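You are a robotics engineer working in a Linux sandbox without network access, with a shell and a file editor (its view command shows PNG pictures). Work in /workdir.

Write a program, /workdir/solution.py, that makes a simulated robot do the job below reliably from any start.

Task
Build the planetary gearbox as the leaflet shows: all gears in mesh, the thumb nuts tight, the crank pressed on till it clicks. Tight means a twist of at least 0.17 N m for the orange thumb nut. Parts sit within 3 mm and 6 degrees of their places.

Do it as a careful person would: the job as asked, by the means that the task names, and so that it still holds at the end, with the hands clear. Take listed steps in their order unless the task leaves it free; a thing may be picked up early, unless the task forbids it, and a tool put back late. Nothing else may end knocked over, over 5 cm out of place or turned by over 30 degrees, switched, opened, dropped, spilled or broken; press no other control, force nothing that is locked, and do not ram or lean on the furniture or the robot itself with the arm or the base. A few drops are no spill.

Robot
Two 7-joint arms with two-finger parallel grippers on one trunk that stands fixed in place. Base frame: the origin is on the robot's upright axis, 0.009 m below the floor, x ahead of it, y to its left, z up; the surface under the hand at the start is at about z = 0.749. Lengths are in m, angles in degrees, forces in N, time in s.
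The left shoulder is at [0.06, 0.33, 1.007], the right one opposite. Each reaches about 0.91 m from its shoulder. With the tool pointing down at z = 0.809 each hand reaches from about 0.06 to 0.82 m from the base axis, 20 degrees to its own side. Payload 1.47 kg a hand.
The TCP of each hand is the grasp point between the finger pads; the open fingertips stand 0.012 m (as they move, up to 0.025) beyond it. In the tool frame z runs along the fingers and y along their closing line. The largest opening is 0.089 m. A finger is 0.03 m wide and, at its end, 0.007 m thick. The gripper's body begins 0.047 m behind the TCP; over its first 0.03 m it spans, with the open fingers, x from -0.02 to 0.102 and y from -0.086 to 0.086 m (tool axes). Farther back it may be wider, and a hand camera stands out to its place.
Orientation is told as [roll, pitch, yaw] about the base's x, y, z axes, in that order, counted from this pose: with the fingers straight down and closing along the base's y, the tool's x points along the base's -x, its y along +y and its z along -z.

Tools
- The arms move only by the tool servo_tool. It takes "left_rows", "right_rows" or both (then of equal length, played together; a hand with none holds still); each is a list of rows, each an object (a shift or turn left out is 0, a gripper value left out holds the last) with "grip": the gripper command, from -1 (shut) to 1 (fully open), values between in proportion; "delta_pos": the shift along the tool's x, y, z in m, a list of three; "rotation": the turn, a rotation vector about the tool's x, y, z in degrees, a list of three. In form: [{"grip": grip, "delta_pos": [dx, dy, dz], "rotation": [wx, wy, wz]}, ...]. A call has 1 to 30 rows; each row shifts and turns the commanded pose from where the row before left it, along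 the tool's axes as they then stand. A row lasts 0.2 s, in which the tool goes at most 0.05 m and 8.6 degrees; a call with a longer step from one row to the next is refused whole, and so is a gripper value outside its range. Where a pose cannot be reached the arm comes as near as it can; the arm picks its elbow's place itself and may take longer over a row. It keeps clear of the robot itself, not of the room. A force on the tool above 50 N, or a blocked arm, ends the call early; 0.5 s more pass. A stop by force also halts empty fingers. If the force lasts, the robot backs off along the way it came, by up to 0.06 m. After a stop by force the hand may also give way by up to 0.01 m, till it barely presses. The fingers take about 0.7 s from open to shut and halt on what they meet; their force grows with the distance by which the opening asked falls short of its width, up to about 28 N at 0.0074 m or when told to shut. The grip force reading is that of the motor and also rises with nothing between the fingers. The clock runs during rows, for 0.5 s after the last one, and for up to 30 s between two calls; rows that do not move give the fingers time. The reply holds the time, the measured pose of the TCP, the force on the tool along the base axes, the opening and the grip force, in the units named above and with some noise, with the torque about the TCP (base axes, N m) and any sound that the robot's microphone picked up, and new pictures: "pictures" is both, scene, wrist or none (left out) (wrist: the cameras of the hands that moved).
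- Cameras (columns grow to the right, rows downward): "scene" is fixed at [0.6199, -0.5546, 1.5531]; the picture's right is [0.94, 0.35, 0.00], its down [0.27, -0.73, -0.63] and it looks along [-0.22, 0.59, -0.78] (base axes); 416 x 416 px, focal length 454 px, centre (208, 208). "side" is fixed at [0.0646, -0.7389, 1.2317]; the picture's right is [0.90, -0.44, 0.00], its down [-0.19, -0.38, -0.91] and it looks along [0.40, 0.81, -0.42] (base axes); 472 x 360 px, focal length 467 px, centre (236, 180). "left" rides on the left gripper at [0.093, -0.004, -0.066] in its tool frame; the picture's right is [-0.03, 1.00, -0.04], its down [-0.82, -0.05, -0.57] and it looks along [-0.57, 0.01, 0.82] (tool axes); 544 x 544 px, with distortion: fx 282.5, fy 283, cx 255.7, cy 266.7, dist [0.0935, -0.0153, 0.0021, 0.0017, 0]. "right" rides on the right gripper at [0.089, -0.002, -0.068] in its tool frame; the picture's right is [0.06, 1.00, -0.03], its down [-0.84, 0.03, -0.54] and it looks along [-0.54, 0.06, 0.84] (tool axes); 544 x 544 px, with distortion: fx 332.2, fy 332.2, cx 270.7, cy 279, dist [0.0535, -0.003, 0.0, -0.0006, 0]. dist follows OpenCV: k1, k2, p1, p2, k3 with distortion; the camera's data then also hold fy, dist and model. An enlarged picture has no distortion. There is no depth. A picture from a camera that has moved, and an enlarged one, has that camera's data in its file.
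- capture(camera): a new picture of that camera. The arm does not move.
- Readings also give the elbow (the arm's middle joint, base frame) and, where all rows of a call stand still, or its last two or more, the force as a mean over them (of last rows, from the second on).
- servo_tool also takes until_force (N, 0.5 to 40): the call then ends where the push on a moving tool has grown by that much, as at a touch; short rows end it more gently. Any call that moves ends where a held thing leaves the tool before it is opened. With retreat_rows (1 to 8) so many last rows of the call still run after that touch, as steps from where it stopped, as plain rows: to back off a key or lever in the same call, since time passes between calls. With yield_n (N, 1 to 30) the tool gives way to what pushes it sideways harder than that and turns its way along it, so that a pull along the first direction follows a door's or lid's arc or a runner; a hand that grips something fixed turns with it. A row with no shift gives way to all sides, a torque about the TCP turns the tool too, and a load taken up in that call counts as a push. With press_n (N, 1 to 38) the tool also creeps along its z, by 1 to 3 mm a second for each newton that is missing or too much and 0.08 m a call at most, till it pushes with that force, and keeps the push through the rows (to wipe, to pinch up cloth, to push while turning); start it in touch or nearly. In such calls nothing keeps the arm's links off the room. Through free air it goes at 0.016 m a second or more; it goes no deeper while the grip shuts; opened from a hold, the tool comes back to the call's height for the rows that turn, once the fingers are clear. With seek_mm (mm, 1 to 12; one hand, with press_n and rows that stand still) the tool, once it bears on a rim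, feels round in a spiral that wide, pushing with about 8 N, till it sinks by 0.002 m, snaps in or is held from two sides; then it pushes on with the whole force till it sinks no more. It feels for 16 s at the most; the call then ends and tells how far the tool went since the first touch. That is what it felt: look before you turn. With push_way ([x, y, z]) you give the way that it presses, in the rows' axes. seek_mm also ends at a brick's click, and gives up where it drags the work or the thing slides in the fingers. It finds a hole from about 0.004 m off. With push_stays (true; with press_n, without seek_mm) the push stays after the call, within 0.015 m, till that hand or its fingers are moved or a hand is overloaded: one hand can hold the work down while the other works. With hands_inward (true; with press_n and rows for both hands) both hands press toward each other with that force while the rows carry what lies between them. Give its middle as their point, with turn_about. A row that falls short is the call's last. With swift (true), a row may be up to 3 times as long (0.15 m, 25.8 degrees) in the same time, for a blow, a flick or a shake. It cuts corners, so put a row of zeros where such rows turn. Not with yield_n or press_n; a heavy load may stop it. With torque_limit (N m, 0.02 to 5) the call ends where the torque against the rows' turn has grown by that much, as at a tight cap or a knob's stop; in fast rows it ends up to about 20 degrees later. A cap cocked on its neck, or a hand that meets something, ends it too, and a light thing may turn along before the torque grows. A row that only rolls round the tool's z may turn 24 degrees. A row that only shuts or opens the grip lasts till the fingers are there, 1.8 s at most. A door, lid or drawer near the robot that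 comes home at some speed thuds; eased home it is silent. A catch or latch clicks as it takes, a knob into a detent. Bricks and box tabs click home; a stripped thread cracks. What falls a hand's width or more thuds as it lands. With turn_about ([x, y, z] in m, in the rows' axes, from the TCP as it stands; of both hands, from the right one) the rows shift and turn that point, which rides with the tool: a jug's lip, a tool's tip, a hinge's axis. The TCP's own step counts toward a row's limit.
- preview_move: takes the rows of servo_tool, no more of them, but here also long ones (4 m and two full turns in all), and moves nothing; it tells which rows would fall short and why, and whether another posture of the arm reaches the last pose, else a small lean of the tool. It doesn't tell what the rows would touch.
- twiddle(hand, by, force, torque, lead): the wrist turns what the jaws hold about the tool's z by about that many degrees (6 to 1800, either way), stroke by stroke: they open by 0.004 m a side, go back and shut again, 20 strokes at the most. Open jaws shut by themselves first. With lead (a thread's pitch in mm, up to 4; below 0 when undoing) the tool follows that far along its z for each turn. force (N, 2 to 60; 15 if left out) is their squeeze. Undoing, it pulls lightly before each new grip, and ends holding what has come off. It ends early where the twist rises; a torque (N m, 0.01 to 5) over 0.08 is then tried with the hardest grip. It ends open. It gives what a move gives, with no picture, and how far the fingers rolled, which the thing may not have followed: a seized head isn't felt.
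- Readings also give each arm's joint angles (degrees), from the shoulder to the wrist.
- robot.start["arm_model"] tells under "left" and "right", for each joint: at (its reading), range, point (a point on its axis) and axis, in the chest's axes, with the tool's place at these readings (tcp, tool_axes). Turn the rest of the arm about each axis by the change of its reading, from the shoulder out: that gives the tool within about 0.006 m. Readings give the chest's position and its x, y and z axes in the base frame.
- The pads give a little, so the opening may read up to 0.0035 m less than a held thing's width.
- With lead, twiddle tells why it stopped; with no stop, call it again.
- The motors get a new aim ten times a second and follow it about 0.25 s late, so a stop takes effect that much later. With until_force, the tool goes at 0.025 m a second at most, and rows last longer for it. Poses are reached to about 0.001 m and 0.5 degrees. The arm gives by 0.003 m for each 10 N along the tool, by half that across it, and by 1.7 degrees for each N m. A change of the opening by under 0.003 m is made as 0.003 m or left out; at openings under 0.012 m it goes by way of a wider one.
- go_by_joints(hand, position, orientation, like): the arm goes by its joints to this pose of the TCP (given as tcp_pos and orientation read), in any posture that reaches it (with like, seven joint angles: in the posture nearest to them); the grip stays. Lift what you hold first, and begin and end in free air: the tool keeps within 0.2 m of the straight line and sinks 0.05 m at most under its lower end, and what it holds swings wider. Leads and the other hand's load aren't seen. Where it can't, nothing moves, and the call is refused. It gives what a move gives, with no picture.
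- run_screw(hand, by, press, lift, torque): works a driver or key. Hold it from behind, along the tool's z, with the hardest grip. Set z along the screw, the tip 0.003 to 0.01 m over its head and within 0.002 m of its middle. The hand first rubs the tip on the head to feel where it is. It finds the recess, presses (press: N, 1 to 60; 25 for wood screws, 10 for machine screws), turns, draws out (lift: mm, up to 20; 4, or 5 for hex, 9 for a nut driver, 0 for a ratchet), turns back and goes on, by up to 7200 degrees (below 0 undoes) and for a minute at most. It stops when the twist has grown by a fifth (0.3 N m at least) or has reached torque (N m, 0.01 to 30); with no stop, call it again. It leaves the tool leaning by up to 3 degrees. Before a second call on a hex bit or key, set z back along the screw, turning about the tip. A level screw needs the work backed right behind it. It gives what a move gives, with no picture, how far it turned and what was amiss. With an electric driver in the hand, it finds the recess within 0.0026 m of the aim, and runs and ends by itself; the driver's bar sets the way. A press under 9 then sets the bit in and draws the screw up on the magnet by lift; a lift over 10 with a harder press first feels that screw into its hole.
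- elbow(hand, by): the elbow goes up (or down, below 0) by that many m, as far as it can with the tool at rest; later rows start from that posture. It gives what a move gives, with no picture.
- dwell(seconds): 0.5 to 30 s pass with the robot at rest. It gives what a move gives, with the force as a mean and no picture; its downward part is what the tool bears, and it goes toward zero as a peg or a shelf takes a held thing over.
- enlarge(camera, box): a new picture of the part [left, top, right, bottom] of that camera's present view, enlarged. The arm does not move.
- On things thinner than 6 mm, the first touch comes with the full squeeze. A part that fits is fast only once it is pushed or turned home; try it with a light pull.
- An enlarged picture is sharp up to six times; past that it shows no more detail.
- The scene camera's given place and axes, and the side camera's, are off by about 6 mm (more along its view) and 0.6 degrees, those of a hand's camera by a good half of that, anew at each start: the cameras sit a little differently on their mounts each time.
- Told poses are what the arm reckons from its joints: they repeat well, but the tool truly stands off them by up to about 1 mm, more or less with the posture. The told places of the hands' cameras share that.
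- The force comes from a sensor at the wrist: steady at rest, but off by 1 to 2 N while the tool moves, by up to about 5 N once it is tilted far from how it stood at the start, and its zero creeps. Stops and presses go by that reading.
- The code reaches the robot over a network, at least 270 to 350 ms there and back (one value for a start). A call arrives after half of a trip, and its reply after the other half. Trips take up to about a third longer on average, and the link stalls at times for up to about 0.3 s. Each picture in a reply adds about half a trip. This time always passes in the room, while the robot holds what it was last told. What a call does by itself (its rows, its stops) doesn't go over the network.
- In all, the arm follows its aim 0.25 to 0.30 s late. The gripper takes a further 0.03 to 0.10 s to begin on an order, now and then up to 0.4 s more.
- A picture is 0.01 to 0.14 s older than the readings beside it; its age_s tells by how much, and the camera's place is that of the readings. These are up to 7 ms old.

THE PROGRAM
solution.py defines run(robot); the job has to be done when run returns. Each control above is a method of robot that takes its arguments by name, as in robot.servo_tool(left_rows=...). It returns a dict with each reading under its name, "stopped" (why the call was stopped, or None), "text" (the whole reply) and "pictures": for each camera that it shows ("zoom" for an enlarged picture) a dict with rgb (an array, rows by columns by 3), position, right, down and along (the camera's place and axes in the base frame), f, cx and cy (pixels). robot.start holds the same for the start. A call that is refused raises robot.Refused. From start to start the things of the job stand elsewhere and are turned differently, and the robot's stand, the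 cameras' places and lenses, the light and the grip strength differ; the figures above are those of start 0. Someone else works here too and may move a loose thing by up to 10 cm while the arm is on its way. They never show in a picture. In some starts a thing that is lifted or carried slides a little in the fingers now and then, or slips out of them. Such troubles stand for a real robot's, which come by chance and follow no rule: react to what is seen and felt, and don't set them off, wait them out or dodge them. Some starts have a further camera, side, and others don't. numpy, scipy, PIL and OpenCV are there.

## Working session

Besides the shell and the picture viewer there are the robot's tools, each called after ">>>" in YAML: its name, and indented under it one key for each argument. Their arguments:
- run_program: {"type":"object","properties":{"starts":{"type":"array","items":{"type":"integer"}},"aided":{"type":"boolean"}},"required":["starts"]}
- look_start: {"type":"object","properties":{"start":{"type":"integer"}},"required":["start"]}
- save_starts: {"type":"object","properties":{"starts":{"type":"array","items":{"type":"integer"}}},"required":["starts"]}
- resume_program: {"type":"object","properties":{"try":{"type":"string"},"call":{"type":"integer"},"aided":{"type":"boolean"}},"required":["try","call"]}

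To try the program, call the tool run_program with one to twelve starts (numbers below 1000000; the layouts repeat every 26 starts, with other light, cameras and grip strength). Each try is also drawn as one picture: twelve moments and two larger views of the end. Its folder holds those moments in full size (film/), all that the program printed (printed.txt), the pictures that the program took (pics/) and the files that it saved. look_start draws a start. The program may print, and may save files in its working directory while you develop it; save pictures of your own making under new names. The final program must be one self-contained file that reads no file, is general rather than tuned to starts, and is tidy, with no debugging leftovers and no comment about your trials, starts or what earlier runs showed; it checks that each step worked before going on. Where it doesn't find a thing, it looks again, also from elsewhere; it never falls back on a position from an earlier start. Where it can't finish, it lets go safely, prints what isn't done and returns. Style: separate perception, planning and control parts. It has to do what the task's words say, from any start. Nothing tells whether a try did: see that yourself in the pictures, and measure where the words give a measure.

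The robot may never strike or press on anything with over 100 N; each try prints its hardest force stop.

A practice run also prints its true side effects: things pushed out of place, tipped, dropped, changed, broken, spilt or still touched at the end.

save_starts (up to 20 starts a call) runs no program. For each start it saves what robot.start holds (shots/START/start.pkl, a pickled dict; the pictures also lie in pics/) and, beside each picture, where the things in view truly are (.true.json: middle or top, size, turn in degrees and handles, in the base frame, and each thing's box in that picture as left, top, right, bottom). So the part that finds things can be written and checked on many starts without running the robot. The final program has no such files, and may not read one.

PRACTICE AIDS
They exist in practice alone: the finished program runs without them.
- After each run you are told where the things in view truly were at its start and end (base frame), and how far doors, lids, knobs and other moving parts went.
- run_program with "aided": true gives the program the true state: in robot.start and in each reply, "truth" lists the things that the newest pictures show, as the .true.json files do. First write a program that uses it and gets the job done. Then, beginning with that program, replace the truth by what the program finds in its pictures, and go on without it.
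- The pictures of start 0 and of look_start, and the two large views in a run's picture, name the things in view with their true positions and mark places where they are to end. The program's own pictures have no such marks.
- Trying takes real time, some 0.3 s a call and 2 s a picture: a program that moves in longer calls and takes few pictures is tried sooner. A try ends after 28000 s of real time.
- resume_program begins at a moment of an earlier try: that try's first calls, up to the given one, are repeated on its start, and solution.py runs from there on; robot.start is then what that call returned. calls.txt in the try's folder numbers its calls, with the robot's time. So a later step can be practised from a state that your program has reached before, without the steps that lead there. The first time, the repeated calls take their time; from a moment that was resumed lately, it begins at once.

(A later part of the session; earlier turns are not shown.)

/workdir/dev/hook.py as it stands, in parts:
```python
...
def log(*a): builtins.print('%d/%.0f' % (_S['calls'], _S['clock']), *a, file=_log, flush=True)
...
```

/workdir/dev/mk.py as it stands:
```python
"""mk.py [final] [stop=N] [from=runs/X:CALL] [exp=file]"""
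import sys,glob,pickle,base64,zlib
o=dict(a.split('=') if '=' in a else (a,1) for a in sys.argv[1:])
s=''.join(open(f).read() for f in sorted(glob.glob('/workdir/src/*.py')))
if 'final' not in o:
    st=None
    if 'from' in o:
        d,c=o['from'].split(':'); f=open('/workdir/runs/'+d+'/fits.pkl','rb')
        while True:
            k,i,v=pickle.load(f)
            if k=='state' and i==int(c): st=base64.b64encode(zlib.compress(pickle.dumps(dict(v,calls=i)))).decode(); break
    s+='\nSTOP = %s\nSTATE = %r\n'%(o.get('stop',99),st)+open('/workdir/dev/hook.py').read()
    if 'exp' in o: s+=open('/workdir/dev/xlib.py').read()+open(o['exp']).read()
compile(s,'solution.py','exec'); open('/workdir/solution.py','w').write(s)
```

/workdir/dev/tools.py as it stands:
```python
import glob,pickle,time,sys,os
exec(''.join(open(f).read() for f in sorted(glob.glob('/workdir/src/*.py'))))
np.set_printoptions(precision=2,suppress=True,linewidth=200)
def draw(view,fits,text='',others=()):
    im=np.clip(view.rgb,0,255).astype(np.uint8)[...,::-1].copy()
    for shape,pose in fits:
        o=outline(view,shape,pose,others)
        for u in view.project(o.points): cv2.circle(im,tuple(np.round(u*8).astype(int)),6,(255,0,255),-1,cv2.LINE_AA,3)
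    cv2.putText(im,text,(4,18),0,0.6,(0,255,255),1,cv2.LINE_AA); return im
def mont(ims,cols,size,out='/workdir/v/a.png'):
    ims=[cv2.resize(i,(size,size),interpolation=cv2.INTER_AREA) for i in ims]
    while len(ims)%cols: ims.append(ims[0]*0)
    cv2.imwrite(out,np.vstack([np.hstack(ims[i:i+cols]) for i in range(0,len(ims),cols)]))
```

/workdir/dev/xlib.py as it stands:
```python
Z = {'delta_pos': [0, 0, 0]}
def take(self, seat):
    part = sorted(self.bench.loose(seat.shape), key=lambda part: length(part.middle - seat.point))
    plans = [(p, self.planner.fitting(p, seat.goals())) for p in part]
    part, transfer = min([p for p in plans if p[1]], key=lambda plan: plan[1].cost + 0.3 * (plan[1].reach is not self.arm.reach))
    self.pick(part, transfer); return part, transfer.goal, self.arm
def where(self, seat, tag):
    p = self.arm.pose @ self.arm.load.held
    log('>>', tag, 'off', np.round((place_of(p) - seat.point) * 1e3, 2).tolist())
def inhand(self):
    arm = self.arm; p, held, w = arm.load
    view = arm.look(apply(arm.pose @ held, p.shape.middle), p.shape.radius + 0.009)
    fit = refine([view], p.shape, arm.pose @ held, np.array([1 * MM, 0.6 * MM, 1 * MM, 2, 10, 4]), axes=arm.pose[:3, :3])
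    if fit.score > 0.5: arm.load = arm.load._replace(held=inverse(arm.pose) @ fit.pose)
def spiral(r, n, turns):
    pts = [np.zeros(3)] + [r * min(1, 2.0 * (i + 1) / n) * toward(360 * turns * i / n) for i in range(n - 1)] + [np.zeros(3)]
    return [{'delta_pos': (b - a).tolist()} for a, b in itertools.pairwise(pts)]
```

```bash
cd /workdir; cat > dev/L <<'E'
#!/bin/bash
# L run from to [pattern]
awk -F/ -v a=${2:-0} -v b=${3:-99999} '($1+0>=a && $1+0<=b) || $1+0==0' /workdir/runs/$1*/log.txt | grep -E "${4:-.}" | sed -E 's#^([0-9]+)/[0-9]+ #\1 #; s/ +/ /g; s/\[ /[/g; s/ \]/]/g; s/servo //; s/stopped in row ([0-9]+) \([a-z]+ hand\)/@\1/; s/; the commanded pose is now the measured one//; s/\{.until_force.: ([0-9.]+)\}/uf\1/' | cut -c1-${W:-170}
E
chmod +x dev/L; dev/L 019 106 175 | grep -v "LET_GO\|CHECK_\|FIND_\|BUILD"
```

```text
106 l 1 [431.4 38.8 125.4] [0. 0. 71.5] F [-0.4 0.3 -0.1] T0.00 gap21.8
107 l 11 uf5 [430.8 38. 73.4] [0.1 0. 71.5] F [-0.1 0.2 0.] T0.00 gap21.8
108 l 22 uf2.5 [431. 38.2 65.6] [0.1 0. 71.5] F [0.2 0. 0.1] T-0.01 gap21.8 @8: TOUCH
108 >> touch off [-0.25, -0.36, 23.76]
109 l 1 [431. 38.2 65.6] [0.1 0. 71.5] F [0. 0. -0.1] T-0.01 gap28.8
110 l 1 [430.7 38.3 74.6] [0. 0. 71.5] F [-0.1 0.1 -0.3] T-0.01 gap28.8
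111 l 1 [430.6 38.4 74.3] [0.1 0. 71.5] F [0. 0.1 -0.2] T0.00 gap14.7
112 l 9 uf2 [430.5 38.1 70.2] [0.1 0. 71.5] F [-0.3 0. 0.2] T0.00 gap14.7 @6: TOUCH
113 l 1 [430.6 38.1 70.1] [-0.1 0.1 71.5] F [-0.6 1.2 7.1] T0.00 gap14.7
114 l 1 [430.5 38.8 67.9] [-0.3 0.1 71.6] F [-0.2 1.6 10.9] T-0.01 gap14.7
115 l 1 [431. 38.6 66.5] [-0.4 0.1 71.6] F [-1.9 2.9 16.6] T-0.01 gap15.4
116 l 1 [430.4 38.7 64.] [-0.6 0.2 71.6] F [-0.5 2.5 17.] T-0.01 gap10.9
117 l 1 [430.5 38.5 61.] [-0.7 0.3 71.6] F [-1.1 1.9 19.2] T-0.01 gap10.9
118 l 1 [430.4 38.6 57.] [-0.7 0.4 71.7] F [-1.2 2. 19.2] T0.00 gap11.2
119 l 1 [430.5 38.6 53.2] [-0.7 0.3 71.7] F [-1.1 1.5 19.] T0.00 gap10.9
120 l 1 [430.6 38.7 48.7] [-0.7 0.3 71.7] F [-0.8 1.8 19.2] T0.01 gap10.9
121 l 1 [430.5 38.7 46.2] [-0.8 0.3 71.7] F [-0.3 3. 20.7] T-0.01 gap10.9
122 l 1 [430.9 38.7 46.2] [-0.6 0.6 71.5] F [-3.7 5.1 30.8] T0.12 gap11.2
123 l 1 [429.9 37.8 47.8] [0. 0.2 71.3] F [0. 0.1 0.] T0.01 gap14.1
123 >> pressed to -0.4888213081333248
124 l 1 [430.2 38.4 74.4] [-0.1 0.2 71.3] F [0.3 0.2 0.] T0.00 gap14.1
125 l 1 [430.2 38.3 74.2] [0. 0.2 71.3] F [0.1 0.2 -0.2] T-0.01 gap14.1
127 l 3 [445.3 96.6 117.6] [0. 0.1 71.4] F [0.1 -0.2 -0.2] T-0.01 gap14.1
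128 fit [126, 128] bearing (431.0 38.4 14.2 y3.0 t0.3) d [-0.2 -0.2 0.2] dy0.0 s0.95
129 dwell r 0 {'seconds': 0.5} [299.8 -499.8 371.1] [0. 0. -150.] F [0.2 0.2 0.] T0.02 gap89.0
129 CHECKPOINT 129 seat 1 wall 55
129 PICK planet carrier(546.5 229.9 0.2 y69.9 t0.0) T(L c1.8 open34 goal(430.9 38.8 14.6 y12.1 t0.0))
130 l 16 [524.2 221.1 98.3] [0.2 -0.1 -169.7] F [-0.1 -0.2 -0.1] T0.00 gap14.1
131 l 1 [523.9 221.1 98.1] [0.1 -0.1 -169.9] F [-0.1 -0.1 0.] T0.00 gap33.9
132 fit [132] planet carrier (546.4 229.2 0.3 y69.9 t0.0) d [-0.1 -0.6 0.] dy0.1 s0.99
133 l 2 [514. 224. 59.4] [0.1 -0.1 -169.9] F [0. 0.1 0.] T0.00 gap33.9
134 l 7 uf4 [513.2 223.5 28.] [0.1 -0.1 -169.9] F [0.1 0. 0.3] T-0.01 gap33.9
135 l 1 [513.2 223.5 28.1] [0.1 -0.1 -169.9] F [-0.2 0. 0.3] T0.00 gap19.8
136 l 10 [437.8 24. 158.7] [0. 0. 132.] F [0.1 0.4 -0.1] T0.00 gap19.8
137 fit [137] gearbox base (431.2 38.5 -0.1 y11.8 t0.0) d [0.3 -0.3 -0.2] dy-0.3 s0.85
138 fit [138] bearing (431.3 38.2 14.0 y2.7 t0.3) d [0. 0. 0.] dy0.0 s0.00
139 fit [139] planet carrier (460.1 -1.4 130.2 y12.0 t0.3) d [-0.2 -0.2 0.] dy0.1 s0.91
140 l 2 [408.5 63.6 125.4] [0.4 -0.2 131.8] F [0. 0.1 0.2] T0.00 gap19.8
141 l 11 uf5 [409. 63.7 73.6] [0.4 -0.3 131.8] F [0. 0.1 0.] T-0.01 gap19.8
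142 l 22 uf2.5 [408.8 63.4 43.4] [0.4 -0.3 131.8] F [-0.2 0.4 0.7] T-0.01 gap19.8 @22: TOUCH
142 >> touch off [-0.35, -0.47, 0.81]
143 l 1 [408.2 64.3 43.4] [0.4 -0.3 131.8] F [0.3 0.2 0.1] T0.00 gap26.9
145 l 3 [410. 53.7 113.9] [-0.1 0.1 131.8] F [0.1 0. -0.1] T-0.02 gap26.9
146 fit [144, 146] planet carrier (430.9 38.3 15.2 y11.9 t0.2) d [0.1 0.2 -0.2] dy0.0 s1.00
147 dwell r 0 {'seconds': 0.5} [299.8 -499.7 371.1] [0. 0. -150.] F [0.2 0. -0.2] T0.02 gap89.0
147 CHECKPOINT 147 seat 2 wall 86
147 PICK bearing(482.1 -102.9 0.0 y-7.1 t0.0) T(L c1.2 open36 goal(466.2 45.7 24.0 y-3.1 t0.0))
148 l 10 [425. -115.8 102.9] [-0.1 -0.2 -172.4] F [-0.1 0.2 0.] T-0.01 gap26.9
149 l 1 [424.7 -115.4 102.6] [0. -0.2 -171.9] F [0.2 0.1 -0.1] T-0.01 gap35.8
150 fit [150] bearing (481.3 -102.6 0.1 y3.4 t0.0) d [-0.8 0.3 0.1] dy0.0 s0.97
151 l 3 [480.5 -103. 46.1] [-0.1 -0.3 -171.9] F [-0.3 0.3 0.2] T0.00 gap35.8
152 l 5 uf4 [480.2 -102.7 26.2] [-0.1 -0.3 -172.] F [-0.1 0.2 0.3] T-0.01 gap35.8
153 l 1 [480.3 -102.7 26.4] [0. -0.2 -172.4] F [0. 0.1 0.2] T-0.01 gap21.8
154 l 7 [446.8 36.5 157.8] [-0.2 0.2 -168.4] F [0. 0.3 -0.1] T-0.01 gap21.8
155 fit [155] gearbox base (431.1 38.7 -0.1 y12.0 t0.0) d [-0.1 0.2 0.] dy0.3 s0.82
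155 fit [155] planet carrier (431.2 38.4 15.3 y11.9 t0.2) d [0.4 -0.1 0.1] dy-0.3 s0.96
156 fit [156] planet carrier (431.2 38.4 15.3 y11.9 t0.2) d [0. 0. 0.] dy-0.0 s1.00
157 fit [157] bearing (448.0 36.6 131.6 y-2.2 t0.2) d [0.1 -0.3 0.2] dy0.0 s0.97
158 l 2 [464.9 45.3 123.5] [0.1 0.1 -169.3] F [0. -0.1 -0.3] T-0.01 gap21.8
159 l 12 uf5 [465.6 45.3 65.1] [0.1 0.1 -169.3] F [0. 0.1 0.] T0.01 gap21.8
160 l 12 uf2.5 [465.7 44.7 49.9] [0.1 0.1 -169.3] F [0.2 0.2 0.5] T-0.01 gap21.8 @12: TOUCH
160 >> touch off [0.43, -1.23, -0.26]
161 l 1 [465.6 44.7 49.9] [0.1 0.1 -169.3] F [0.2 0.2 0.2] T-0.01 gap28.8
163 l 4 [408.1 28.7 126.] [0.1 0.2 -169.3] F [-0.1 0. -0.2] T-0.01 gap28.8
164 fit [162, 164] bearing (466.6 45.0 23.7 y-14.3 t1.4) d [-0.2 0.1 -0.] dy0.0 s0.96
165 dwell r 0 {'seconds': 0.5} [299.8 -499.7 371.1] [0. 0. -150.] F [0.3 0. 0.1] T0.01 gap89.0
165 CHECKPOINT 165 seat 3 wall 120
165 PICK bearing(360.0 -85.3 -0.0 y-14.6 t0.0) T(L c1.2 open36 goal(407.2 65.2 24.0 y11.9 t0.0))
166 l 12 [340.4 -31. 103.] [-0.1 -0.1 105.5] F [0.1 0.3 -0.1] T0.00 gap28.8
167 l 1 [340.4 -31.1 103.1] [-0.1 0. 105.6] F [0. 0.2 0.] T-0.01 gap35.5
168 fit [168] bearing (359.0 -85.5 -0.1 y-5.1 t0.0) d [-1. -0.2 -0.] dy-0.0 s0.99
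169 l 3 [359.1 -85.8 46.9] [0. -0.1 105.5] F [0. 0.2 0.3] T-0.01 gap35.5
170 l 5 uf4 [359.2 -85.9 27.2] [-0.1 -0.1 105.6] F [0. 0.2 0.2] T-0.01 gap35.8
171 l 1 [359. -85.9 27.4] [0. 0. 105.6] F [-0.1 0. 0.3] T0.00 gap22.1
172 l 6 [438.3 24.1 158.4] [0.2 0.1 132.] F [-0.1 0. -0.3] T0.00 gap22.1
173 fit [173] gearbox base (431.0 38.6 0.1 y12.1 t0.0) d [-0.1 -0.1 0.2] dy0.1 s0.77
173 fit [173] planet carrier (431.2 38.1 15.8 y10.1 t0.2) d [0.1 -0.2 0.2] dy-1.8 s0.91
174 fit [174] planet carrier (431.3 38.1 15.8 y10.1 t0.2) d [0. -0. 0.] dy0.0 s0.94
175 fit [175] bearing (437.3 24.0 131.4 y11.9 t0.4) d [-0.5 0.1 0.4] dy0.0 s0.93
```

```bash
cd /workdir; dev/L 019 176 260 ">>|fit|CHECKPOINT|uf2|PICK" 
```

```text
178 >> touch off [0.14, -0.08, 7.15]
189 >> pressed to -1.3888213081334477
194 fit [192, 194] bearing (408.5 66.3 24.1 y18.6 t0.6) d [0.3 -0.3 1.5] dy-0.0 s0.99
195 CHECKPOINT 195 seat 4 wall 174
195 PICK bearing(327.3 186.0 -0.0 y12.4 t0.0) T(L c1.2 open36 goal(419.0 4.2 24.0 y10.1 t0.0))
198 fit [198] bearing (327.1 185.5 0.0 y8.0 t0.0) d [-0.2 -0.5 0.] dy-0.0 s0.96
203 fit [203] gearbox base (430.8 38.8 -0.0 y12.1 t0.0) d [-0.2 0.2 -0.1] dy-0.0 s0.84
203 fit [203] planet carrier (430.5 38.1 15.6 y8.7 t0.2) d [-0.6 -0.2 -0.] dy-1.4 s0.92
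204 fit [204] planet carrier (430.5 38.1 15.6 y8.7 t0.2) d [0.1 0. -0.] dy-0.0 s0.98
205 fit [205] bearing (421.5 25.2 132.1 y10.9 t0.3) d [-0.3 0.2 0.1] dy0.0 s0.96
208 >> touch off [0.56, -0.62, 7.42]
219 >> pressed to -1.5888213081334257
224 fit [222, 224] bearing (418.7 4.1 24.7 y23.7 t0.8) d [-0.3 -0.6 2.3] dy0.0 s0.94
225 CHECKPOINT 225 seat 5 wall 226
225 PICK ring gear(367.2 318.1 0.6 y53.4 t0.0) T(R c0.5 open27 goal(430.8 38.8 14.0 y12.1 t0.0))
229 fit [229] ring gear (367.1 317.4 0.3 y53.4 t0.0) d [-0.1 -0.7 -0.3] dy0.0 s0.65
234 fit [234] gearbox base (431.4 38.8 -0.3 y12.2 t0.0) d [0.6 -0. -0.3] dy0.1 s0.75
234 fit [234] planet carrier (431.2 39.1 15.4 y10.0 t0.2) d [0.1 1. 0.1] dy1.1 s0.88
235 fit [235] ring gear (483.0 70.6 119.4 y12.3 t0.2) d [0.1 -0.3 0.5] dy0.1 s0.79
239 >> touch off [0.24, 0.32, 0.92]
243 fit [241, 243] ring gear (431.5 39.1 14.3 y12.3 t0.4) d [-0.2 0. -0.6] dy0.1 s0.64
244 CHECKPOINT 244 seat 6 wall 265
```

```bash
cd /workdir; dev/L 019 177 190 ; dev/L 019 208 219;  dev/L 019 237 240; python3 dev/show.py 019_start0 229 234 235 241 243 224
```

```text
177 l 12 uf5 [408.7 64.5 66.3] [-0.3 0.3 131.9] F [-0.2 0.2 -0.1] T0.00 gap22.1
178 l 12 uf2.5 [408.8 65.1 58.2] [-0.3 0.2 131.9] F [-0.2 0.6 0.5] T0.00 gap22.1 @8: TOUCH
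178 >> touch off [0.14, -0.08, 7.15]
178 LET_GO
179 l 1 [408.8 65.1 58.2] [-0.3 0.3 131.9] F [-0.2 0.5 0.2] T0.00 gap28.8
180 l 1 [408.7 65.2 66.7] [-0.3 0.3 131.9] F [0.1 0.3 -0.3] T0.00 gap28.8
181 l 1 [408.7 65.2 66.6] [-0.3 0.3 131.9] F [-0.1 0.4 -0.2] T-0.01 gap14.7
182 l 8 uf2 [408.9 65. 62.9] [-0.3 0.2 131.9] F [0. 0.1 0.3] T0.00 gap14.7 @5: TOUCH
183 l 1 [408.9 64.9 62.6] [-0.3 0.4 131.9] F [-0.6 1.3 7.9] T0.00 gap14.7
184 l 1 [408.9 65.3 61.6] [-0.2 0.5 131.9] F [-1.6 1.4 10.8] T0.00 gap14.7
185 l 1 [408.6 65.6 59.2] [-0.3 0.7 131.9] F [-2.2 2.4 17.4] T0.00 gap15.4
186 l 1 [408.5 65.4 55.8] [-0.3 0.7 131.9] F [-2.6 2.9 18.9] T-0.01 gap15.4
187 l 1 [408.8 64.9 54.4] [-0.1 0.7 131.8] F [-2.5 2.2 22.5] T-0.03 gap16.3
188 l 1 [408.9 65. 54.8] [-0.1 1. 131.8] F [-5.7 4.7 34.5] T-0.06 gap10.9
189 l 1 [409.9 64.9 56.7] [-0.2 0.3 131.7] F [0. 0.2 0.2] T-0.02 gap14.7
189 >> pressed to -1.3888213081334477
190 l 1 [408.8 65.6 67.3] [-0.2 0.4 131.7] F [-0.1 0.1 0.] T-0.01 gap14.7
208 l 12 uf2.5 [418.4 4. 57.7] [0.1 0.2 69.3] F [0. 0.1 0.6] T-0.01 gap22.1 @9: TOUCH
208 >> touch off [0.56, -0.62, 7.42]
208 LET_GO
209 l 1 [418.4 3.9 57.7] [0.1 0.2 69.3] F [0. 0. -0.1] T-0.01 gap29.4
210 l 1 [418. 3.8 67.5] [0.1 0.2 69.3] F [0. 0. -0.2] T-0.02 gap29.4
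211 l 1 [418. 3.6 67.7] [0.1 0.2 69.3] F [0. 0.2 -0.4] T-0.01 gap14.4
212 l 8 uf2 [418.1 3.7 63.2] [0.1 0.2 69.3] F [0.1 -0.1 0.4] T-0.01 gap14.4 @5: TOUCH
213 l 1 [418.3 3.6 63.] [-0.1 0.2 69.3] F [-1. 0.7 7.6] T0.00 gap14.4
214 l 1 [418.1 3.8 60.9] [-0.3 0.2 69.3] F [-0.2 0. 10.1] T0.00 gap14.7
215 l 1 [418.4 3.4 59.6] [-0.4 0.2 69.3] F [-1.4 2.1 17.1] T0.01 gap15.4
216 l 1 [418.3 3.3 58.2] [-0.6 0.2 69.3] F [-0.8 3. 21.] T0.00 gap15.4
217 l 1 [418.2 3.3 55.1] [-0.8 0.2 69.3] F [-0.6 1.2 22.4] T-0.02 gap15.4
218 l 1 [418.1 2.7 54.6] [-0.8 -0.2 69.3] F [-3.2 3.1 31.1] T0.05 gap17.9
219 l 1 [418.8 3.8 56.6] [0. 0. 69.3] F [0. 0.1 -0.2] T-0.01 gap14.1
219 >> pressed to -1.5888213081334257
237 r 4 uf5 [376.6 27.2 118.5] [0. -0.1 -77.8] F [-0.1 0. -0.9] T0.02 gap12.8
238 r 30 uf2.5 [375.8 27.2 73.9] [0. -0.1 -77.8] F [-0.2 0. -0.7] T0.02 gap12.8
239 r 16 uf2.5 [376.4 27.2 52.9] [0. 0. -77.8] F [0.2 -0.1 0.3] T0.02 gap12.8 @16: TOUCH
239 >> touch off [0.24, 0.32, 0.92]
239 LET_GO
240 r 1 [376.4 27.2 52.9] [0. 0. -77.7] F [0.1 0. 0.2] T0.02 gap19.8
240 CHECK_SEATED ring gear(431.6 39.1 14.9 y12.3 t0.2) seat:ring gear[431.4 38.8 14.]
```

View /workdir/v/a.png

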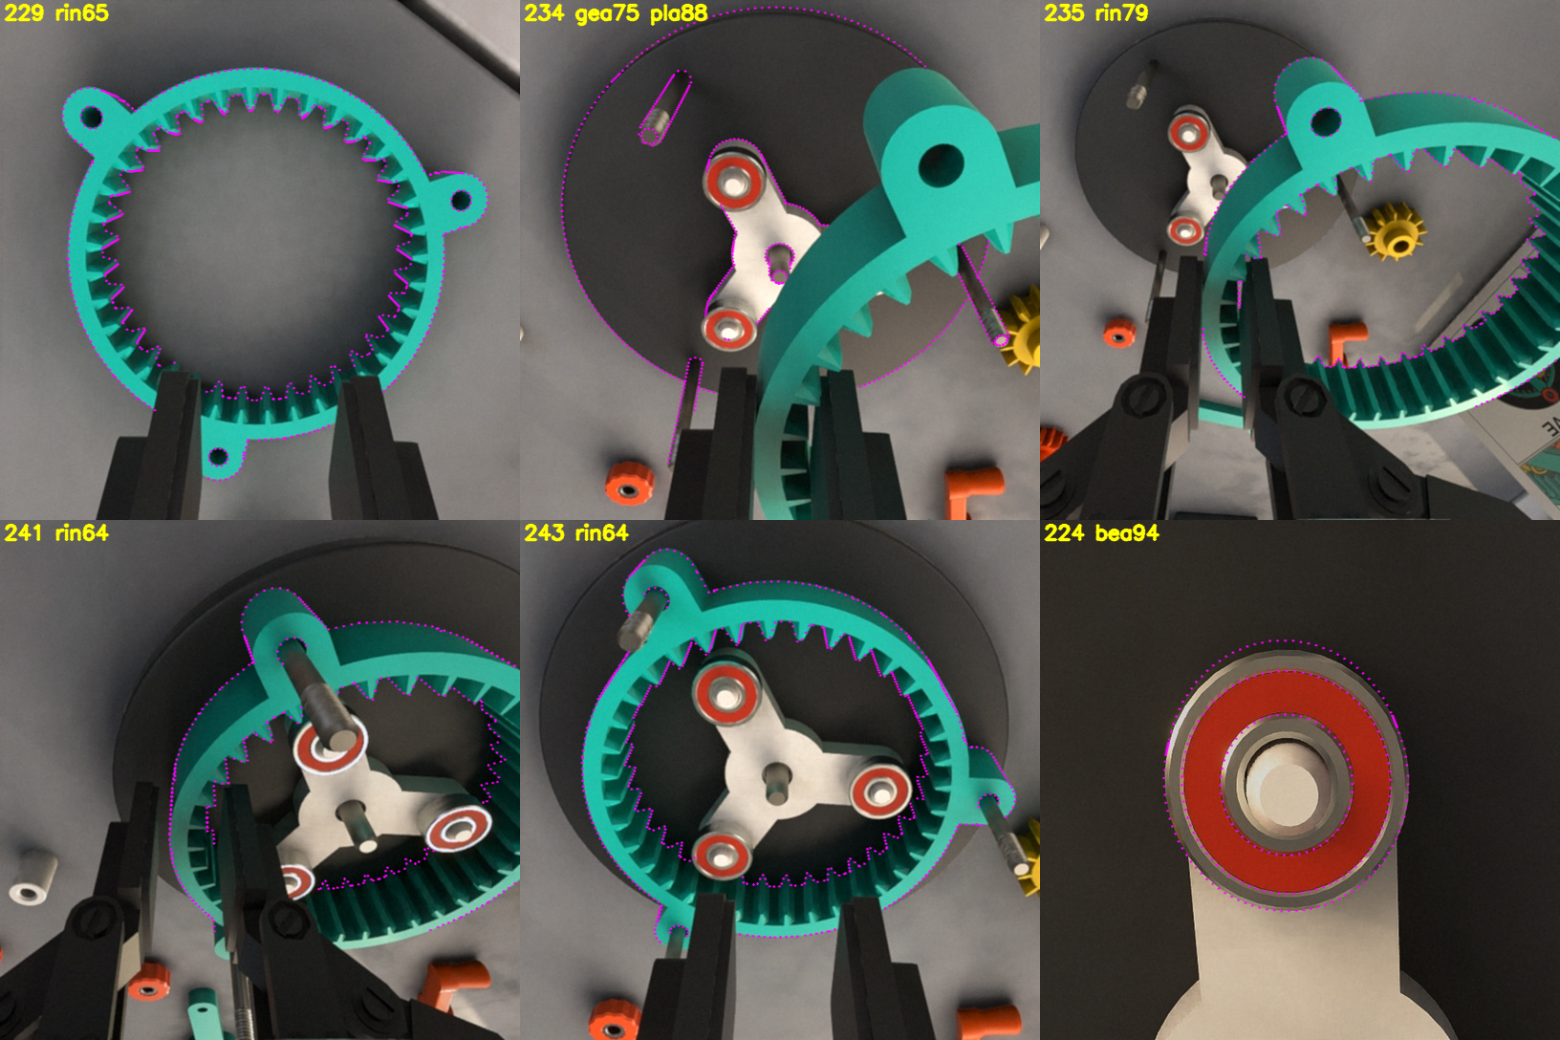

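```bash
cd /workdir; python3 dev/mk.py from=019_start0:244 exp=dev/x2.py stop=15
```

```text
(no output)
```

>>> resume_program:
  try: "019_start0"
  call: 244

```text
start 0: the program ran to its end; ended at 734 s after 212 calls; force stops 0; side effects: none; picture: runs/020_start0/film.png
truly, at the start (base frame, m): gearbox base middle [0.431, 0.039, 0.787], turned -78.0 degrees; red bearing middle [0.481, -0.103, 0.753], turned 104.0 degrees; red bearing middle [0.359, -0.085, 0.753], turned 155.0 degrees; red bearing middle [0.281, 0.07, 0.753], turned 145.0 degrees; red bearing middle [0.327, 0.186, 0.753], turned -36.0 degrees; red bearing middle [0.261, 0.213, 0.753], turned 35.0 degrees; planet carrier middle [0.552, 0.223, 0.758], turned -50.0 degrees; ring gear middle [0.371, 0.31, 0.761], turned -157.0 degrees; planet gear middle [0.557, 0.023, 0.762], turned 29.0 degrees; planet gear middle [0.593, 0.384, 0.762], turned -69.0 degrees; planet gear middle [0.446, 0.21, 0.762], turned 35.0 degrees; sun gear middle [0.339, -0.303, 0.777], turned 14.0 degrees; three-armed bridge middle [0.473, -0.217, 0.754], turned -99.0 degrees; white spacer middle [0.518, 0.326, 0.758], turned 168.0 degrees; white spacer middle [0.631, -0.175, 0.758], turned -167.0 degrees; white spacer middle [0.324, -0.042, 0.758], turned 93.0 degrees
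truly, at the end (base frame, m): gearbox base middle [0.429, 0.038, 0.787], turned -78.0 degrees; red bearing middle [0.465, 0.043, 0.776], turned 105.0 degrees; red bearing middle [0.407, 0.066, 0.777], turned 180.0 degrees; red bearing middle [0.429, 0.038, 0.767], turned 147.0 degrees; red bearing middle [0.416, 0.004, 0.777], turned -40.0 degrees; red bearing middle [0.261, 0.213, 0.753], turned 35.0 degrees; planet carrier middle [0.426, 0.029, 0.773], turned -112.0 degrees; ring gear middle [0.426, 0.029, 0.775], turned 162.0 degrees; planet gear middle [0.407, 0.066, 0.787], turned 16.0 degrees; planet gear middle [0.41, 0.006, 0.789], turned -63.0 degrees; planet gear middle [0.465, 0.044, 0.787], turned 44.0 degrees; sun gear middle [0.43, 0.038, 0.801], turned 20.0 degrees; three-armed bridge middle [0.447, 0.041, 0.81], turned -78.0 degrees; white spacer middle [0.498, 0.052, 0.796], turned -156.0 degrees; white spacer middle [0.381, 0.091, 0.796], turned 87.0 degrees; orange thumb nut middle [0.32, 0.134, 0.756], turned -4.0 degrees
CRASH art, transfer = min([p for p in plans if p[1]], key=lambda plan: plan[1].cost + 0.3 * (plan[1].reach is not self.arm.reach))
                     ~~~^^^^^^^^^^^^^^^^^^^^^^^^^^^^^^^^^^^^^^^^^^^^^^^^^^^^^^^^^^^^^^^^^^^^^^^^^^^^^^^^^^^^^^^^^^^^^^^^^^^^^^^^^
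ValueError: min() iterable argument is empty
```

```bash
cd /workdir; dev/L 020 0 999 ">>|fit|CHECKPOINT|uf2|PICK|SETB|Error" | head -90
```

```text
245 CHECKPOINT 245 seat 6 wall 241
245 PICK planet gear(592.7 383.9 -0.1 y20.9 t0.0) T(L c1.1 open32 goal(420.1 4.8 24.4 y13.7 t0.0))
249 fit [249] planet gear (592.6 383.5 0.2 y20.9 t0.0) d [-0.1 -0.4 0.3] dy0.0 s0.93
254 fit [254] gearbox base (431.1 38.9 -0.1 y12.1 t0.0) d [-0.3 0.1 0.2] dy-0.1 s0.73
254 fit [254] ring gear (431.4 38.9 14.6 y12.2 t0.4) d [0.2 -0.3 0.] dy-0.0 s0.78
254 fit [254] planet carrier (430.9 38.3 15.6 y10.2 t0.2) d [-0. -0.9 0.] dy0.3 s0.87
255 fit [255] bearing (418.8 4.2 24.7 y25.2 t0.8) d [-1.1 0.2 -0.] dy0.0 s0.98
256 fit [256] planet gear (418.5 28.5 115.7 y13.4 t0.5) d [0.2 0.7 0.4] dy-0.3 s0.96
259 >> touch off [-1.02, 0.15, 13.99]
263 >> pressed+2 off [-2.41, 0.38, 12.69]
264 fit [264] planet gear (415.8 2.4 37.4 y16.6 t7.3) d [-1. -2.4 0.4] dy-0.1 s0.82
265 >> touch off [-3.02, -1.99, 11.99]
276 >> pressed to 1.111583001348837
281 fit [279, 281] planet gear (418.9 7.0 25.4 y15.7 t8.5) d [-0.2 0.4 -0.1] dy-0.9 s0.20
282 CHECKPOINT 282 seat 7 wall 336
282 PICK planet gear(446.5 210.8 -0.0 y5.4 t0.0) T(L c1.3 open32 goal(466.5 43.9 24.4 y20.4 t0.0))
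285 fit [285] planet gear (446.5 210.3 0.2 y5.5 t0.0) d [0. -0.5 0.2] dy0.1 s0.93
290 fit [290] gearbox base (431.0 38.6 0.1 y11.9 t0.0) d [-0.2 -0.3 0.2] dy-0.2 s0.83
290 fit [290] ring gear (430.6 38.5 14.8 y11.9 t0.4) d [-0.6 -0.1 0.1] dy-0.1 s0.85
290 fit [290] planet carrier (431.4 38.7 15.7 y9.9 t0.2) d [0.6 0.6 -0.2] dy-0.1 s0.87
290 fit [290] planet gear (417.1 5.4 25.5 y53.3 t8.5) d [-2.1 -1.9 0.] dy7.8 s0.40
291 fit [291] bearing (466.2 44.9 24.0 y-16.3 t1.4) d [-0.8 0.8 -0.] dy0.0 s0.99
292 fit [292] planet gear (448.1 40.3 115.6 y21.1 t0.8) d [0.2 -0.3 0.4] dy0.6 s0.93
295 >> touch off [0.73, -0.08, 1.38]
297 >> pressed+2 off [0.53, -0.08, 3.08]
298 fit [298] planet gear (466.5 44.5 27.6 y15.6 t1.0) d [-0.2 -0. 0.1] dy-0.1 s0.62
299 >> touch off [0.87, -0.01, 1.5]
306 >> pressed to 0.4115830013488031
311 fit [309, 311] planet gear (466.2 45.2 26.4 y14.9 t0.5) d [0.5 0. 1.6] dy-0.7 s0.84
312 CHECKPOINT 312 seat 8 wall 392
312 PICK planet gear(557.2 22.8 0.2 y-0.7 t0.0) T(L c1.5 open32 goal(408.7 66.9 24.4 y-9.4 t0.0))
315 fit [315] planet gear (557.0 22.4 0.4 y-0.7 t0.0) d [-0.2 -0.4 0.2] dy-0.0 s0.93
320 fit [320] gearbox base (430.7 38.5 0.1 y11.8 t0.0) d [-0.2 -0.1 -0.] dy-0.1 s0.80
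320 fit [320] ring gear (430.4 38.2 14.7 y11.9 t0.4) d [0. -0.2 -0.1] dy0.0 s0.76
320 fit [320] planet carrier (430.9 38.2 15.6 y10.1 t0.2) d [-0.2 -0.4 -0.] dy0.2 s0.75
320 fit [320] planet gear (465.9 44.7 26.4 y15.0 t0.5) d [0.2 -0.1 0.] dy-0.0 s0.84
320 fit [320] planet gear (417.7 12.2 25.4 y-141.8 t8.5) d [-1.2 5.3 -0.] dy-7.4 s0.19
321 fit [321] bearing (407.7 65.9 24.0 y18.5 t0.6) d [-0.4 -0.5 -0.] dy0.0 s0.95
322 fit [322] planet gear (431.9 23.0 115.8 y-9.1 t0.6) d [-0.3 -0.1 0.4] dy0.2 s0.87
325 >> touch off [0.67, -0.65, 4.62]
328 >> pressed+2 off [0.88, -0.6, 2.92]
329 fit [329] planet gear (408.7 65.4 28.1 y-13.1 t1.1) d [-0. 0.1 0.2] dy-0.0 s0.86
330 >> touch off [0.83, -0.41, 1.73]
337 >> pressed to 0.6115830013487811
342 fit [340, 342] planet gear (408.7 65.4 26.3 y-13.2 t0.2) d [0. -0.3 1.3] dy-0.1 s0.92
343 CHECKPOINT 343 seat 9 wall 457
343 PICK sun gear(340.0 -302.8 0.0 y14.5 t0.0) T(R c5.7 open30 goal(430.7 38.5 24.0 y18.6 t0.0))
347 fit [347] sun gear (339.1 -303.0 0.1 y14.5 t0.0) d [-0.8 -0.1 0.] dy0.0 s0.91
352 fit [352] gearbox base (430.8 38.7 -0.5 y11.6 t0.0) d [0.1 0.2 -0.6] dy-0.3 s0.74
352 fit [352] ring gear (430.6 38.7 14.4 y11.9 t0.4) d [0.1 0.3 0.3] dy0.3 s0.78
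352 fit [352] planet carrier (431.3 38.4 15.3 y9.1 t0.2) d [0.3 -0. 0.2] dy-0.7 s0.93
352 fit [352] planet gear (409.1 66.0 26.1 y-13.3 t0.2) d [-0.5 0.1 0.2] dy1.0 s0.79
352 fit [352] planet gear (466.1 44.7 26.0 y14.3 t0.5) d [-0.2 0.5 -0.] dy0.3 s0.77
352 fit [352] planet gear (417.2 9.6 25.0 y-127.6 t8.5) d [-1.6 2.3 -0.] dy7.8 s0.23
353 fit [353] planet carrier (431.2 38.3 15.3 y9.1 t0.2) d [-0.1 -0. -0.] dy0.0 s1.00
354 fit [354] sun gear (443.1 53.3 112.3 y18.2 t0.3) d [-0.1 0.2 0.] dy-0.3 s0.80
357 >> touch off [-0.2, -0.1, 11.79]
363 >> pressed+2 off [-2.07, -0.67, 1.29]
364 fit [364] sun gear (428.7 37.7 25.4 y18.7 t0.4) d [0. -0.2 -0.] dy0.5 s0.69
365 >> touch off [-1.07, -0.48, -0.36]
369 fit [367, 369] sun gear (429.7 38.5 23.9 y18.7 t0.3) d [-0. 0.3 0.2] dy-0.1 s0.78
370 CHECKPOINT 370 seat 10 wall 556
370 PICK spacer(632.0 -175.4 0.2 y-15.0 t0.0) T(R c2.8 open29 goal(500.4 52.9 38.0 y-3.4 t0.0))
373 fit [373] spacer (630.6 -175.1 0.4 y-16.8 t0.0) d [-1.3 0.4 0.2] dy0.0 s0.93
378 fit [378] gearbox base (429.1 38.5 -0.7 y11.9 t0.0) d [-1.7 -0.2 -0.2] dy0.3 s0.79
379 fit [379] gearbox base (429.2 37.7 -0.7 y11.9 t0.0) d [0.1 -0.7 0.] dy-0.0 s0.57
380 fit [380] spacer (449.7 41.2 126.5 y-3.3 t1.0) d [0. 0.1 0.1] dy-0.0 s0.91
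383 >> touch off [-0.36, 0.37, 35.15]
394 >> pressed+2 off [-0.96, -0.23, 2.15]
395 fit [395] spacer (497.6 52.2 40.7 y-3.9 t0.8) d [-0. -0. -0.] dy-0.0 s0.88
396 >> touch off [-0.57, 0.16, 0.1]
400 fit [398, 400] spacer (498.2 52.5 38.6 y-3.5 t0.7) d [0.1 -0. 0.5] dy-0.0 s0.98
401 CHECKPOINT 401 seat 11 wall 643
401 PICK spacer(323.7 -41.8 0.2 y2.4 t0.0) T(R c1.7 open29 goal(381.8 90.6 38.0 y-3.1 t0.0))
404 fit [404] spacer (324.0 -42.1 0.4 y1.2 t0.0) d [0.3 -0.3 0.2] dy0.0 s0.99
409 fit [409] gearbox base (429.7 37.7 -0.5 y11.7 t0.0) d [0.5 0. 0.2] dy-0.2 s0.73
410 fit [410] gearbox base (429.6 37.8 -0.5 y11.7 t0.0) d [-0.1 0.1 0.] dy0.0 s0.96
411 fit [411] spacer (417.2 52.8 126.8 y-3.6 t0.5) d [-0.1 -0.1 0.1] dy0.0 s0.99
414 >> touch off [-0.62, 0.19, 0.43]
418 fit [416, 418] spacer (381.4 91.0 38.2 y-6.4 t0.8) d [-0.3 0. -0.2] dy-0.0 s0.98
419 CHECKPOINT 419 seat 12 wall 682
419 PICK spacer(518.9 326.4 0.1 y6.7 t0.0) T(L c0.9 open29 goal(407.3 -29.6 38.0 y11.7 t0.0))
423 fit [423] spacer (518.3 326.1 0.4 y10.3 t0.0) d [-0.6 -0.3 0.3] dy-0.0 s0.97
428 fit [428] gearbox base (429.2 39.1 -0.6 y11.9 t0.0) d [-0.4 1.3 -0.1] dy0.2 s0.65
429 fit [429] gearbox base (428.9 38.2 -0.6 y11.9 t0.0) d [-0.3 -0.9 0.] dy-0.0 s0.95
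430 fit [430] spacer (419.5 23.8 128.7 y12.6 t0.4) d [-0.2 0.3 0.4] dy0.0 s0.97
433 >> touch off [-0.5, 0.36, 0.71]
437 fit [435, 437] spacer (406.7 -29.2 38.8 y5.9 t0.7) d [-0.4 -0.3 0.1] dy0.0 s0.98
438 CHECKPOINT 438 seat 13 wall 749
438 PICK bridge(456.2 -214.3 0.2 y111.5 t0.0) T(R c0.7 open32 goal(428.9 38.2 56.0 y131.9 t0.0))
```

```bash
cd /workdir; dev/L 020 257 276; dev/L 020 357 365;  dev/L 020 383 386; dev/L 020 440 460 ">>|fit"; python3 dev/show.py 020_start0 254 256 264 281 352 369 379 446-470
```

```text
257 l 1 [419.8 6. 141.5] [0.3 0.6 62.1] F [0.4 -0.1 -0.2] T-0.01 gap17.3
258 l 11 uf5 [418. 4.7 87.] [0.4 0.7 62.] F [0.2 0.1 -0.2] T-0.01 gap17.3
259 l 14 uf2.5 [418.6 4.8 81.6] [0.4 0.7 62.] F [0.1 0.1 0.3] T-0.01 gap17.3 @6: TOUCH
259 >> touch off [-1.02, 0.15, 13.99]
260 l 1 [418.7 5. 81.3] [0.1 0.8 62.] F [0.8 2.2 6.8] T-0.01 gap17.3
261 l 1 [418.6 6. 80.] [0. 0.8 62.] F [1.2 1.3 6.] T0.00 gap17.3
262 l 1 [419. 6.2 78.4] [0.2 0.7 62.] F [-0.2 5.3 9.1] T-0.05 gap17.3
263 l 1 [417.1 5. 80.3] [0.3 0.6 62.] F [0.1 -0.2 -0.7] T-0.03 gap17.3
263 >> pressed+2 off [-2.41, 0.38, 12.69]
264 fit [264] planet gear (415.8 2.4 37.4 y16.6 t7.3) d [-1. -2.4 0.4] dy-0.1 s0.82
265 l 10 uf2.5 [417.6 5.1 79.2] [0.4 0.7 62.] F [0.3 0.1 0.] T-0.01 gap17.3 @3: TOUCH
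265 >> touch off [-3.02, -1.99, 11.99]
265 LET_GO
266 l 1 [417.6 5.1 79.3] [0.3 0.7 62.] F [0.2 -0.2 0.1] T-0.01 gap24.3
267 l 2 [413.9 2.7 110.2] [0.3 0.7 62.] F [0.1 0.4 -0.2] T-0.01 gap24.3
268 l 1 [414.1 3. 89.6] [0.4 0.7 62.] F [0.1 0.1 -0.3] T-0.01 gap24.3
269 l 1 [414. 2.9 90.8] [0.4 0.7 62.] F [0.2 0.1 0.] T-0.02 gap5.1
270 l 8 uf2 [413.8 2.8 78.3] [0.4 0.7 62.] F [0.1 0.2 0.] T-0.01 gap5.1
271 l 1 [414. 2.7 76.7] [0.2 0.8 62.] F [0.3 -0.6 3.8] T-0.02 gap4.8
272 l 1 [413.6 2.2 76.4] [0. 0.7 61.9] F [0.2 -0.1 10.2] T0.00 gap4.8
273 l 1 [413.5 2. 76.1] [-0.2 0.7 62.] F [0.5 0.9 16.6] T-0.01 gap4.8
274 l 1 [413.2 2.3 75.9] [-0.4 0.8 62.] F [0.7 0. 21.2] T0.01 gap5.8
275 l 1 [413.3 2.2 75.4] [-0.5 0.8 61.9] F [-1.3 2.4 29.3] T0.02 gap6.4
276 l 1 [412.8 2.7 77.7] [0.3 0.7 62.] F [1.5 -0.7 0.1] T-0.01 gap5.8
276 >> pressed to 1.111583001348837
 File "solution.py", line 1570, in run
 try: _run(robot)
 ~~~~^^^^^^^
 File "solution.py", line 1475, in run
 builder.build_in(seat)
 ~~~~~~~~~~~~~~~~^^^^^^
 File "solution.py", line 1558, in _build2
 (globals().get('experiment') or _build)(self, seat)
 ~~~~~~~~~~~~~~~~~~~~~~~~~~~~~~~~~~~~~~~^^^^^^^^^^^^
 File "solution.py", line 1593, in experiment
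 part, goal, arm = take(self, seat); T = self.bench.table
 ~~~~^^^^^^^^^^^^
 File "solution.py", line 1578, in take
 part, transfer = min([p for p in plans if p[1]], key=lambda plan: plan[1].cost + 0.3 * (plan[1].reach is not self.arm.reach))
 ~~~^^^^^^^^^^^^^^^^^^^^^^^^^^^^^^^^^^^^^^^^^^^^^^^^^^^^^^^^^^^^^^^^^^^^^^^^^^^^^^^^^^^^^^^^^^^^^^^^^^^^^^^^^
ValueError: min() iterable argument is empty
357 r 23 uf2.5 [430. 38.2 80.2] [0.5 -0.1 -131.4] F [0.9 0.5 -0.8] T0.02 gap16.0 @16: TOUCH
357 >> touch off [-0.2, -0.1, 11.79]
358 r 1 [429.8 38.1 77.9] [0.4 -0.1 -131.4] F [3.4 1.7 0.7] T0.02 gap16.0
359 r 1 [429.8 38.4 73.5] [0.4 -0.3 -131.4] F [2.6 1. 1.4] T0.02 gap16.0
360 r 1 [429.9 38.2 70.] [0.3 -0.3 -131.4] F [2.8 1.9 0.6] T0.02 gap16.0
361 r 1 [430. 38.2 68.1] [0.3 -0.5 -131.5] F [-0.9 -1. 6.1] T0.02 gap16.0
362 r 1 [430.4 38.2 68.1] [0.1 -0.5 -131.5] F [-2.6 -0.8 10.5] T0.02 gap16.0
363 r 1 [428.4 37.7 69.7] [0.3 -0.4 -131.5] F [3.1 1.3 -1.4] T0.02 gap16.0
363 >> pressed+2 off [-2.07, -0.67, 1.29]
364 fit [364] sun gear (428.7 37.7 25.4 y18.7 t0.4) d [0. -0.2 -0.] dy0.5 s0.69
365 r 3 uf2.5 [429.4 38.1 68.1] [0.3 -0.5 -131.4] F [0.5 0.2 0.2] T0.03 gap16.0 @3: TOUCH
365 >> touch off [-1.07, -0.48, -0.36]
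365 LET_GO
 File "solution.py", line 1570, in run
 try: _run(robot)
 ~~~~^^^^^^^
 File "solution.py", line 1475, in run
 builder.build_in(seat)
 ~~~~~~~~~~~~~~~~^^^^^^
 File "solution.py", line 1558, in _build2
 (globals().get('experiment') or _build)(self, seat)
 ~~~~~~~~~~~~~~~~~~~~~~~~~~~~~~~~~~~~~~~^^^^^^^^^^^^
 File "solution.py", line 1593, in experiment
 part, goal, arm = take(self, seat); T = self.bench.table
 ~~~~^^^^^^^^^^^^
 File "solution.py", line 1578, in take
 part, transfer = min([p for p in plans if p[1]], key=lambda plan: plan[1].cost + 0.3 * (plan[1].reach is not self.arm.reach))
 ~~~^^^^^^^^^^^^^^^^^^^^^^^^^^^^^^^^^^^^^^^^^^^^^^^^^^^^^^^^^^^^^^^^^^^^^^^^^^^^^^^^^^^^^^^^^^^^^^^^^^^^^^^^^
ValueError: min() iterable argument is empty
383 r 30 uf2.5 [498.2 52.5 103.1] [-0.2 -0.5 -168.4] F [0.9 -0.1 -0.2] T0.03 gap14.7 @8: TOUCH
383 >> touch off [-0.36, 0.37, 35.15]
384 r 1 [497.8 51.9 101.] [-0.4 -0.3 -168.4] F [2.6 1.7 0.8] T0.03 gap14.7
385 r 1 [497.8 51.7 95.6] [-0.3 -0.3 -168.4] F [2.7 1. 0.9] T0.04 gap14.7
386 r 1 [497.9 51.7 90.8] [-0.2 -0.5 -168.4] F [1.3 0.5 0.3] T0.03 gap14.7
 File "solution.py", line 1570, in run
 try: _run(robot)
 ~~~~^^^^^^^
 File "solution.py", line 1475, in run
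 builder.build_in(seat)
 ~~~~~~~~~~~~~~~~^^^^^^
 File "solution.py", line 1558, in _build2
 (globals().get('experiment') or _build)(self, seat)
 ~~~~~~~~~~~~~~~~~~~~~~~~~~~~~~~~~~~~~~~^^^^^^^^^^^^
 File "solution.py", line 1593, in experiment
 part, goal, arm = take(self, seat); T = self.bench.table
 ~~~~^^^^^^^^^^^^
 File "solution.py", line 1578, in take
 part, transfer = min([p for p in plans if p[1]], key=lambda plan: plan[1].cost + 0.3 * (plan[1].reach is not self.arm.reach))
 ~~~^^^^^^^^^^^^^^^^^^^^^^^^^^^^^^^^^^^^^^^^^^^^^^^^^^^^^^^^^^^^^^^^^^^^^^^^^^^^^^^^^^^^^^^^^^^^^^^^^^^^^^^^^
ValueError: min() iterable argument is empty
442 fit [442] bridge (455.2 -214.1 0.2 y111.4 t0.0) d [-1. 0.1 -0.1] dy-0.1 s0.94
447 fit [447] gearbox base (429.1 37.7 -0.7 y12.1 t0.0) d [0.2 -0.5 -0.] dy0.2 s0.79
448 fit [448] bridge (447.5 89.0 128.6 y132.1 t0.1) d [-0.1 0.4 0.1] dy0.1 s0.93
451 >> touch off [0.28, -0.05, 0.29]
455 fit [453, 455] bridge (429.5 37.5 56.1 y132.0 t0.3) d [0.1 -0.2 -0.2] dy-0.1 s0.87
```

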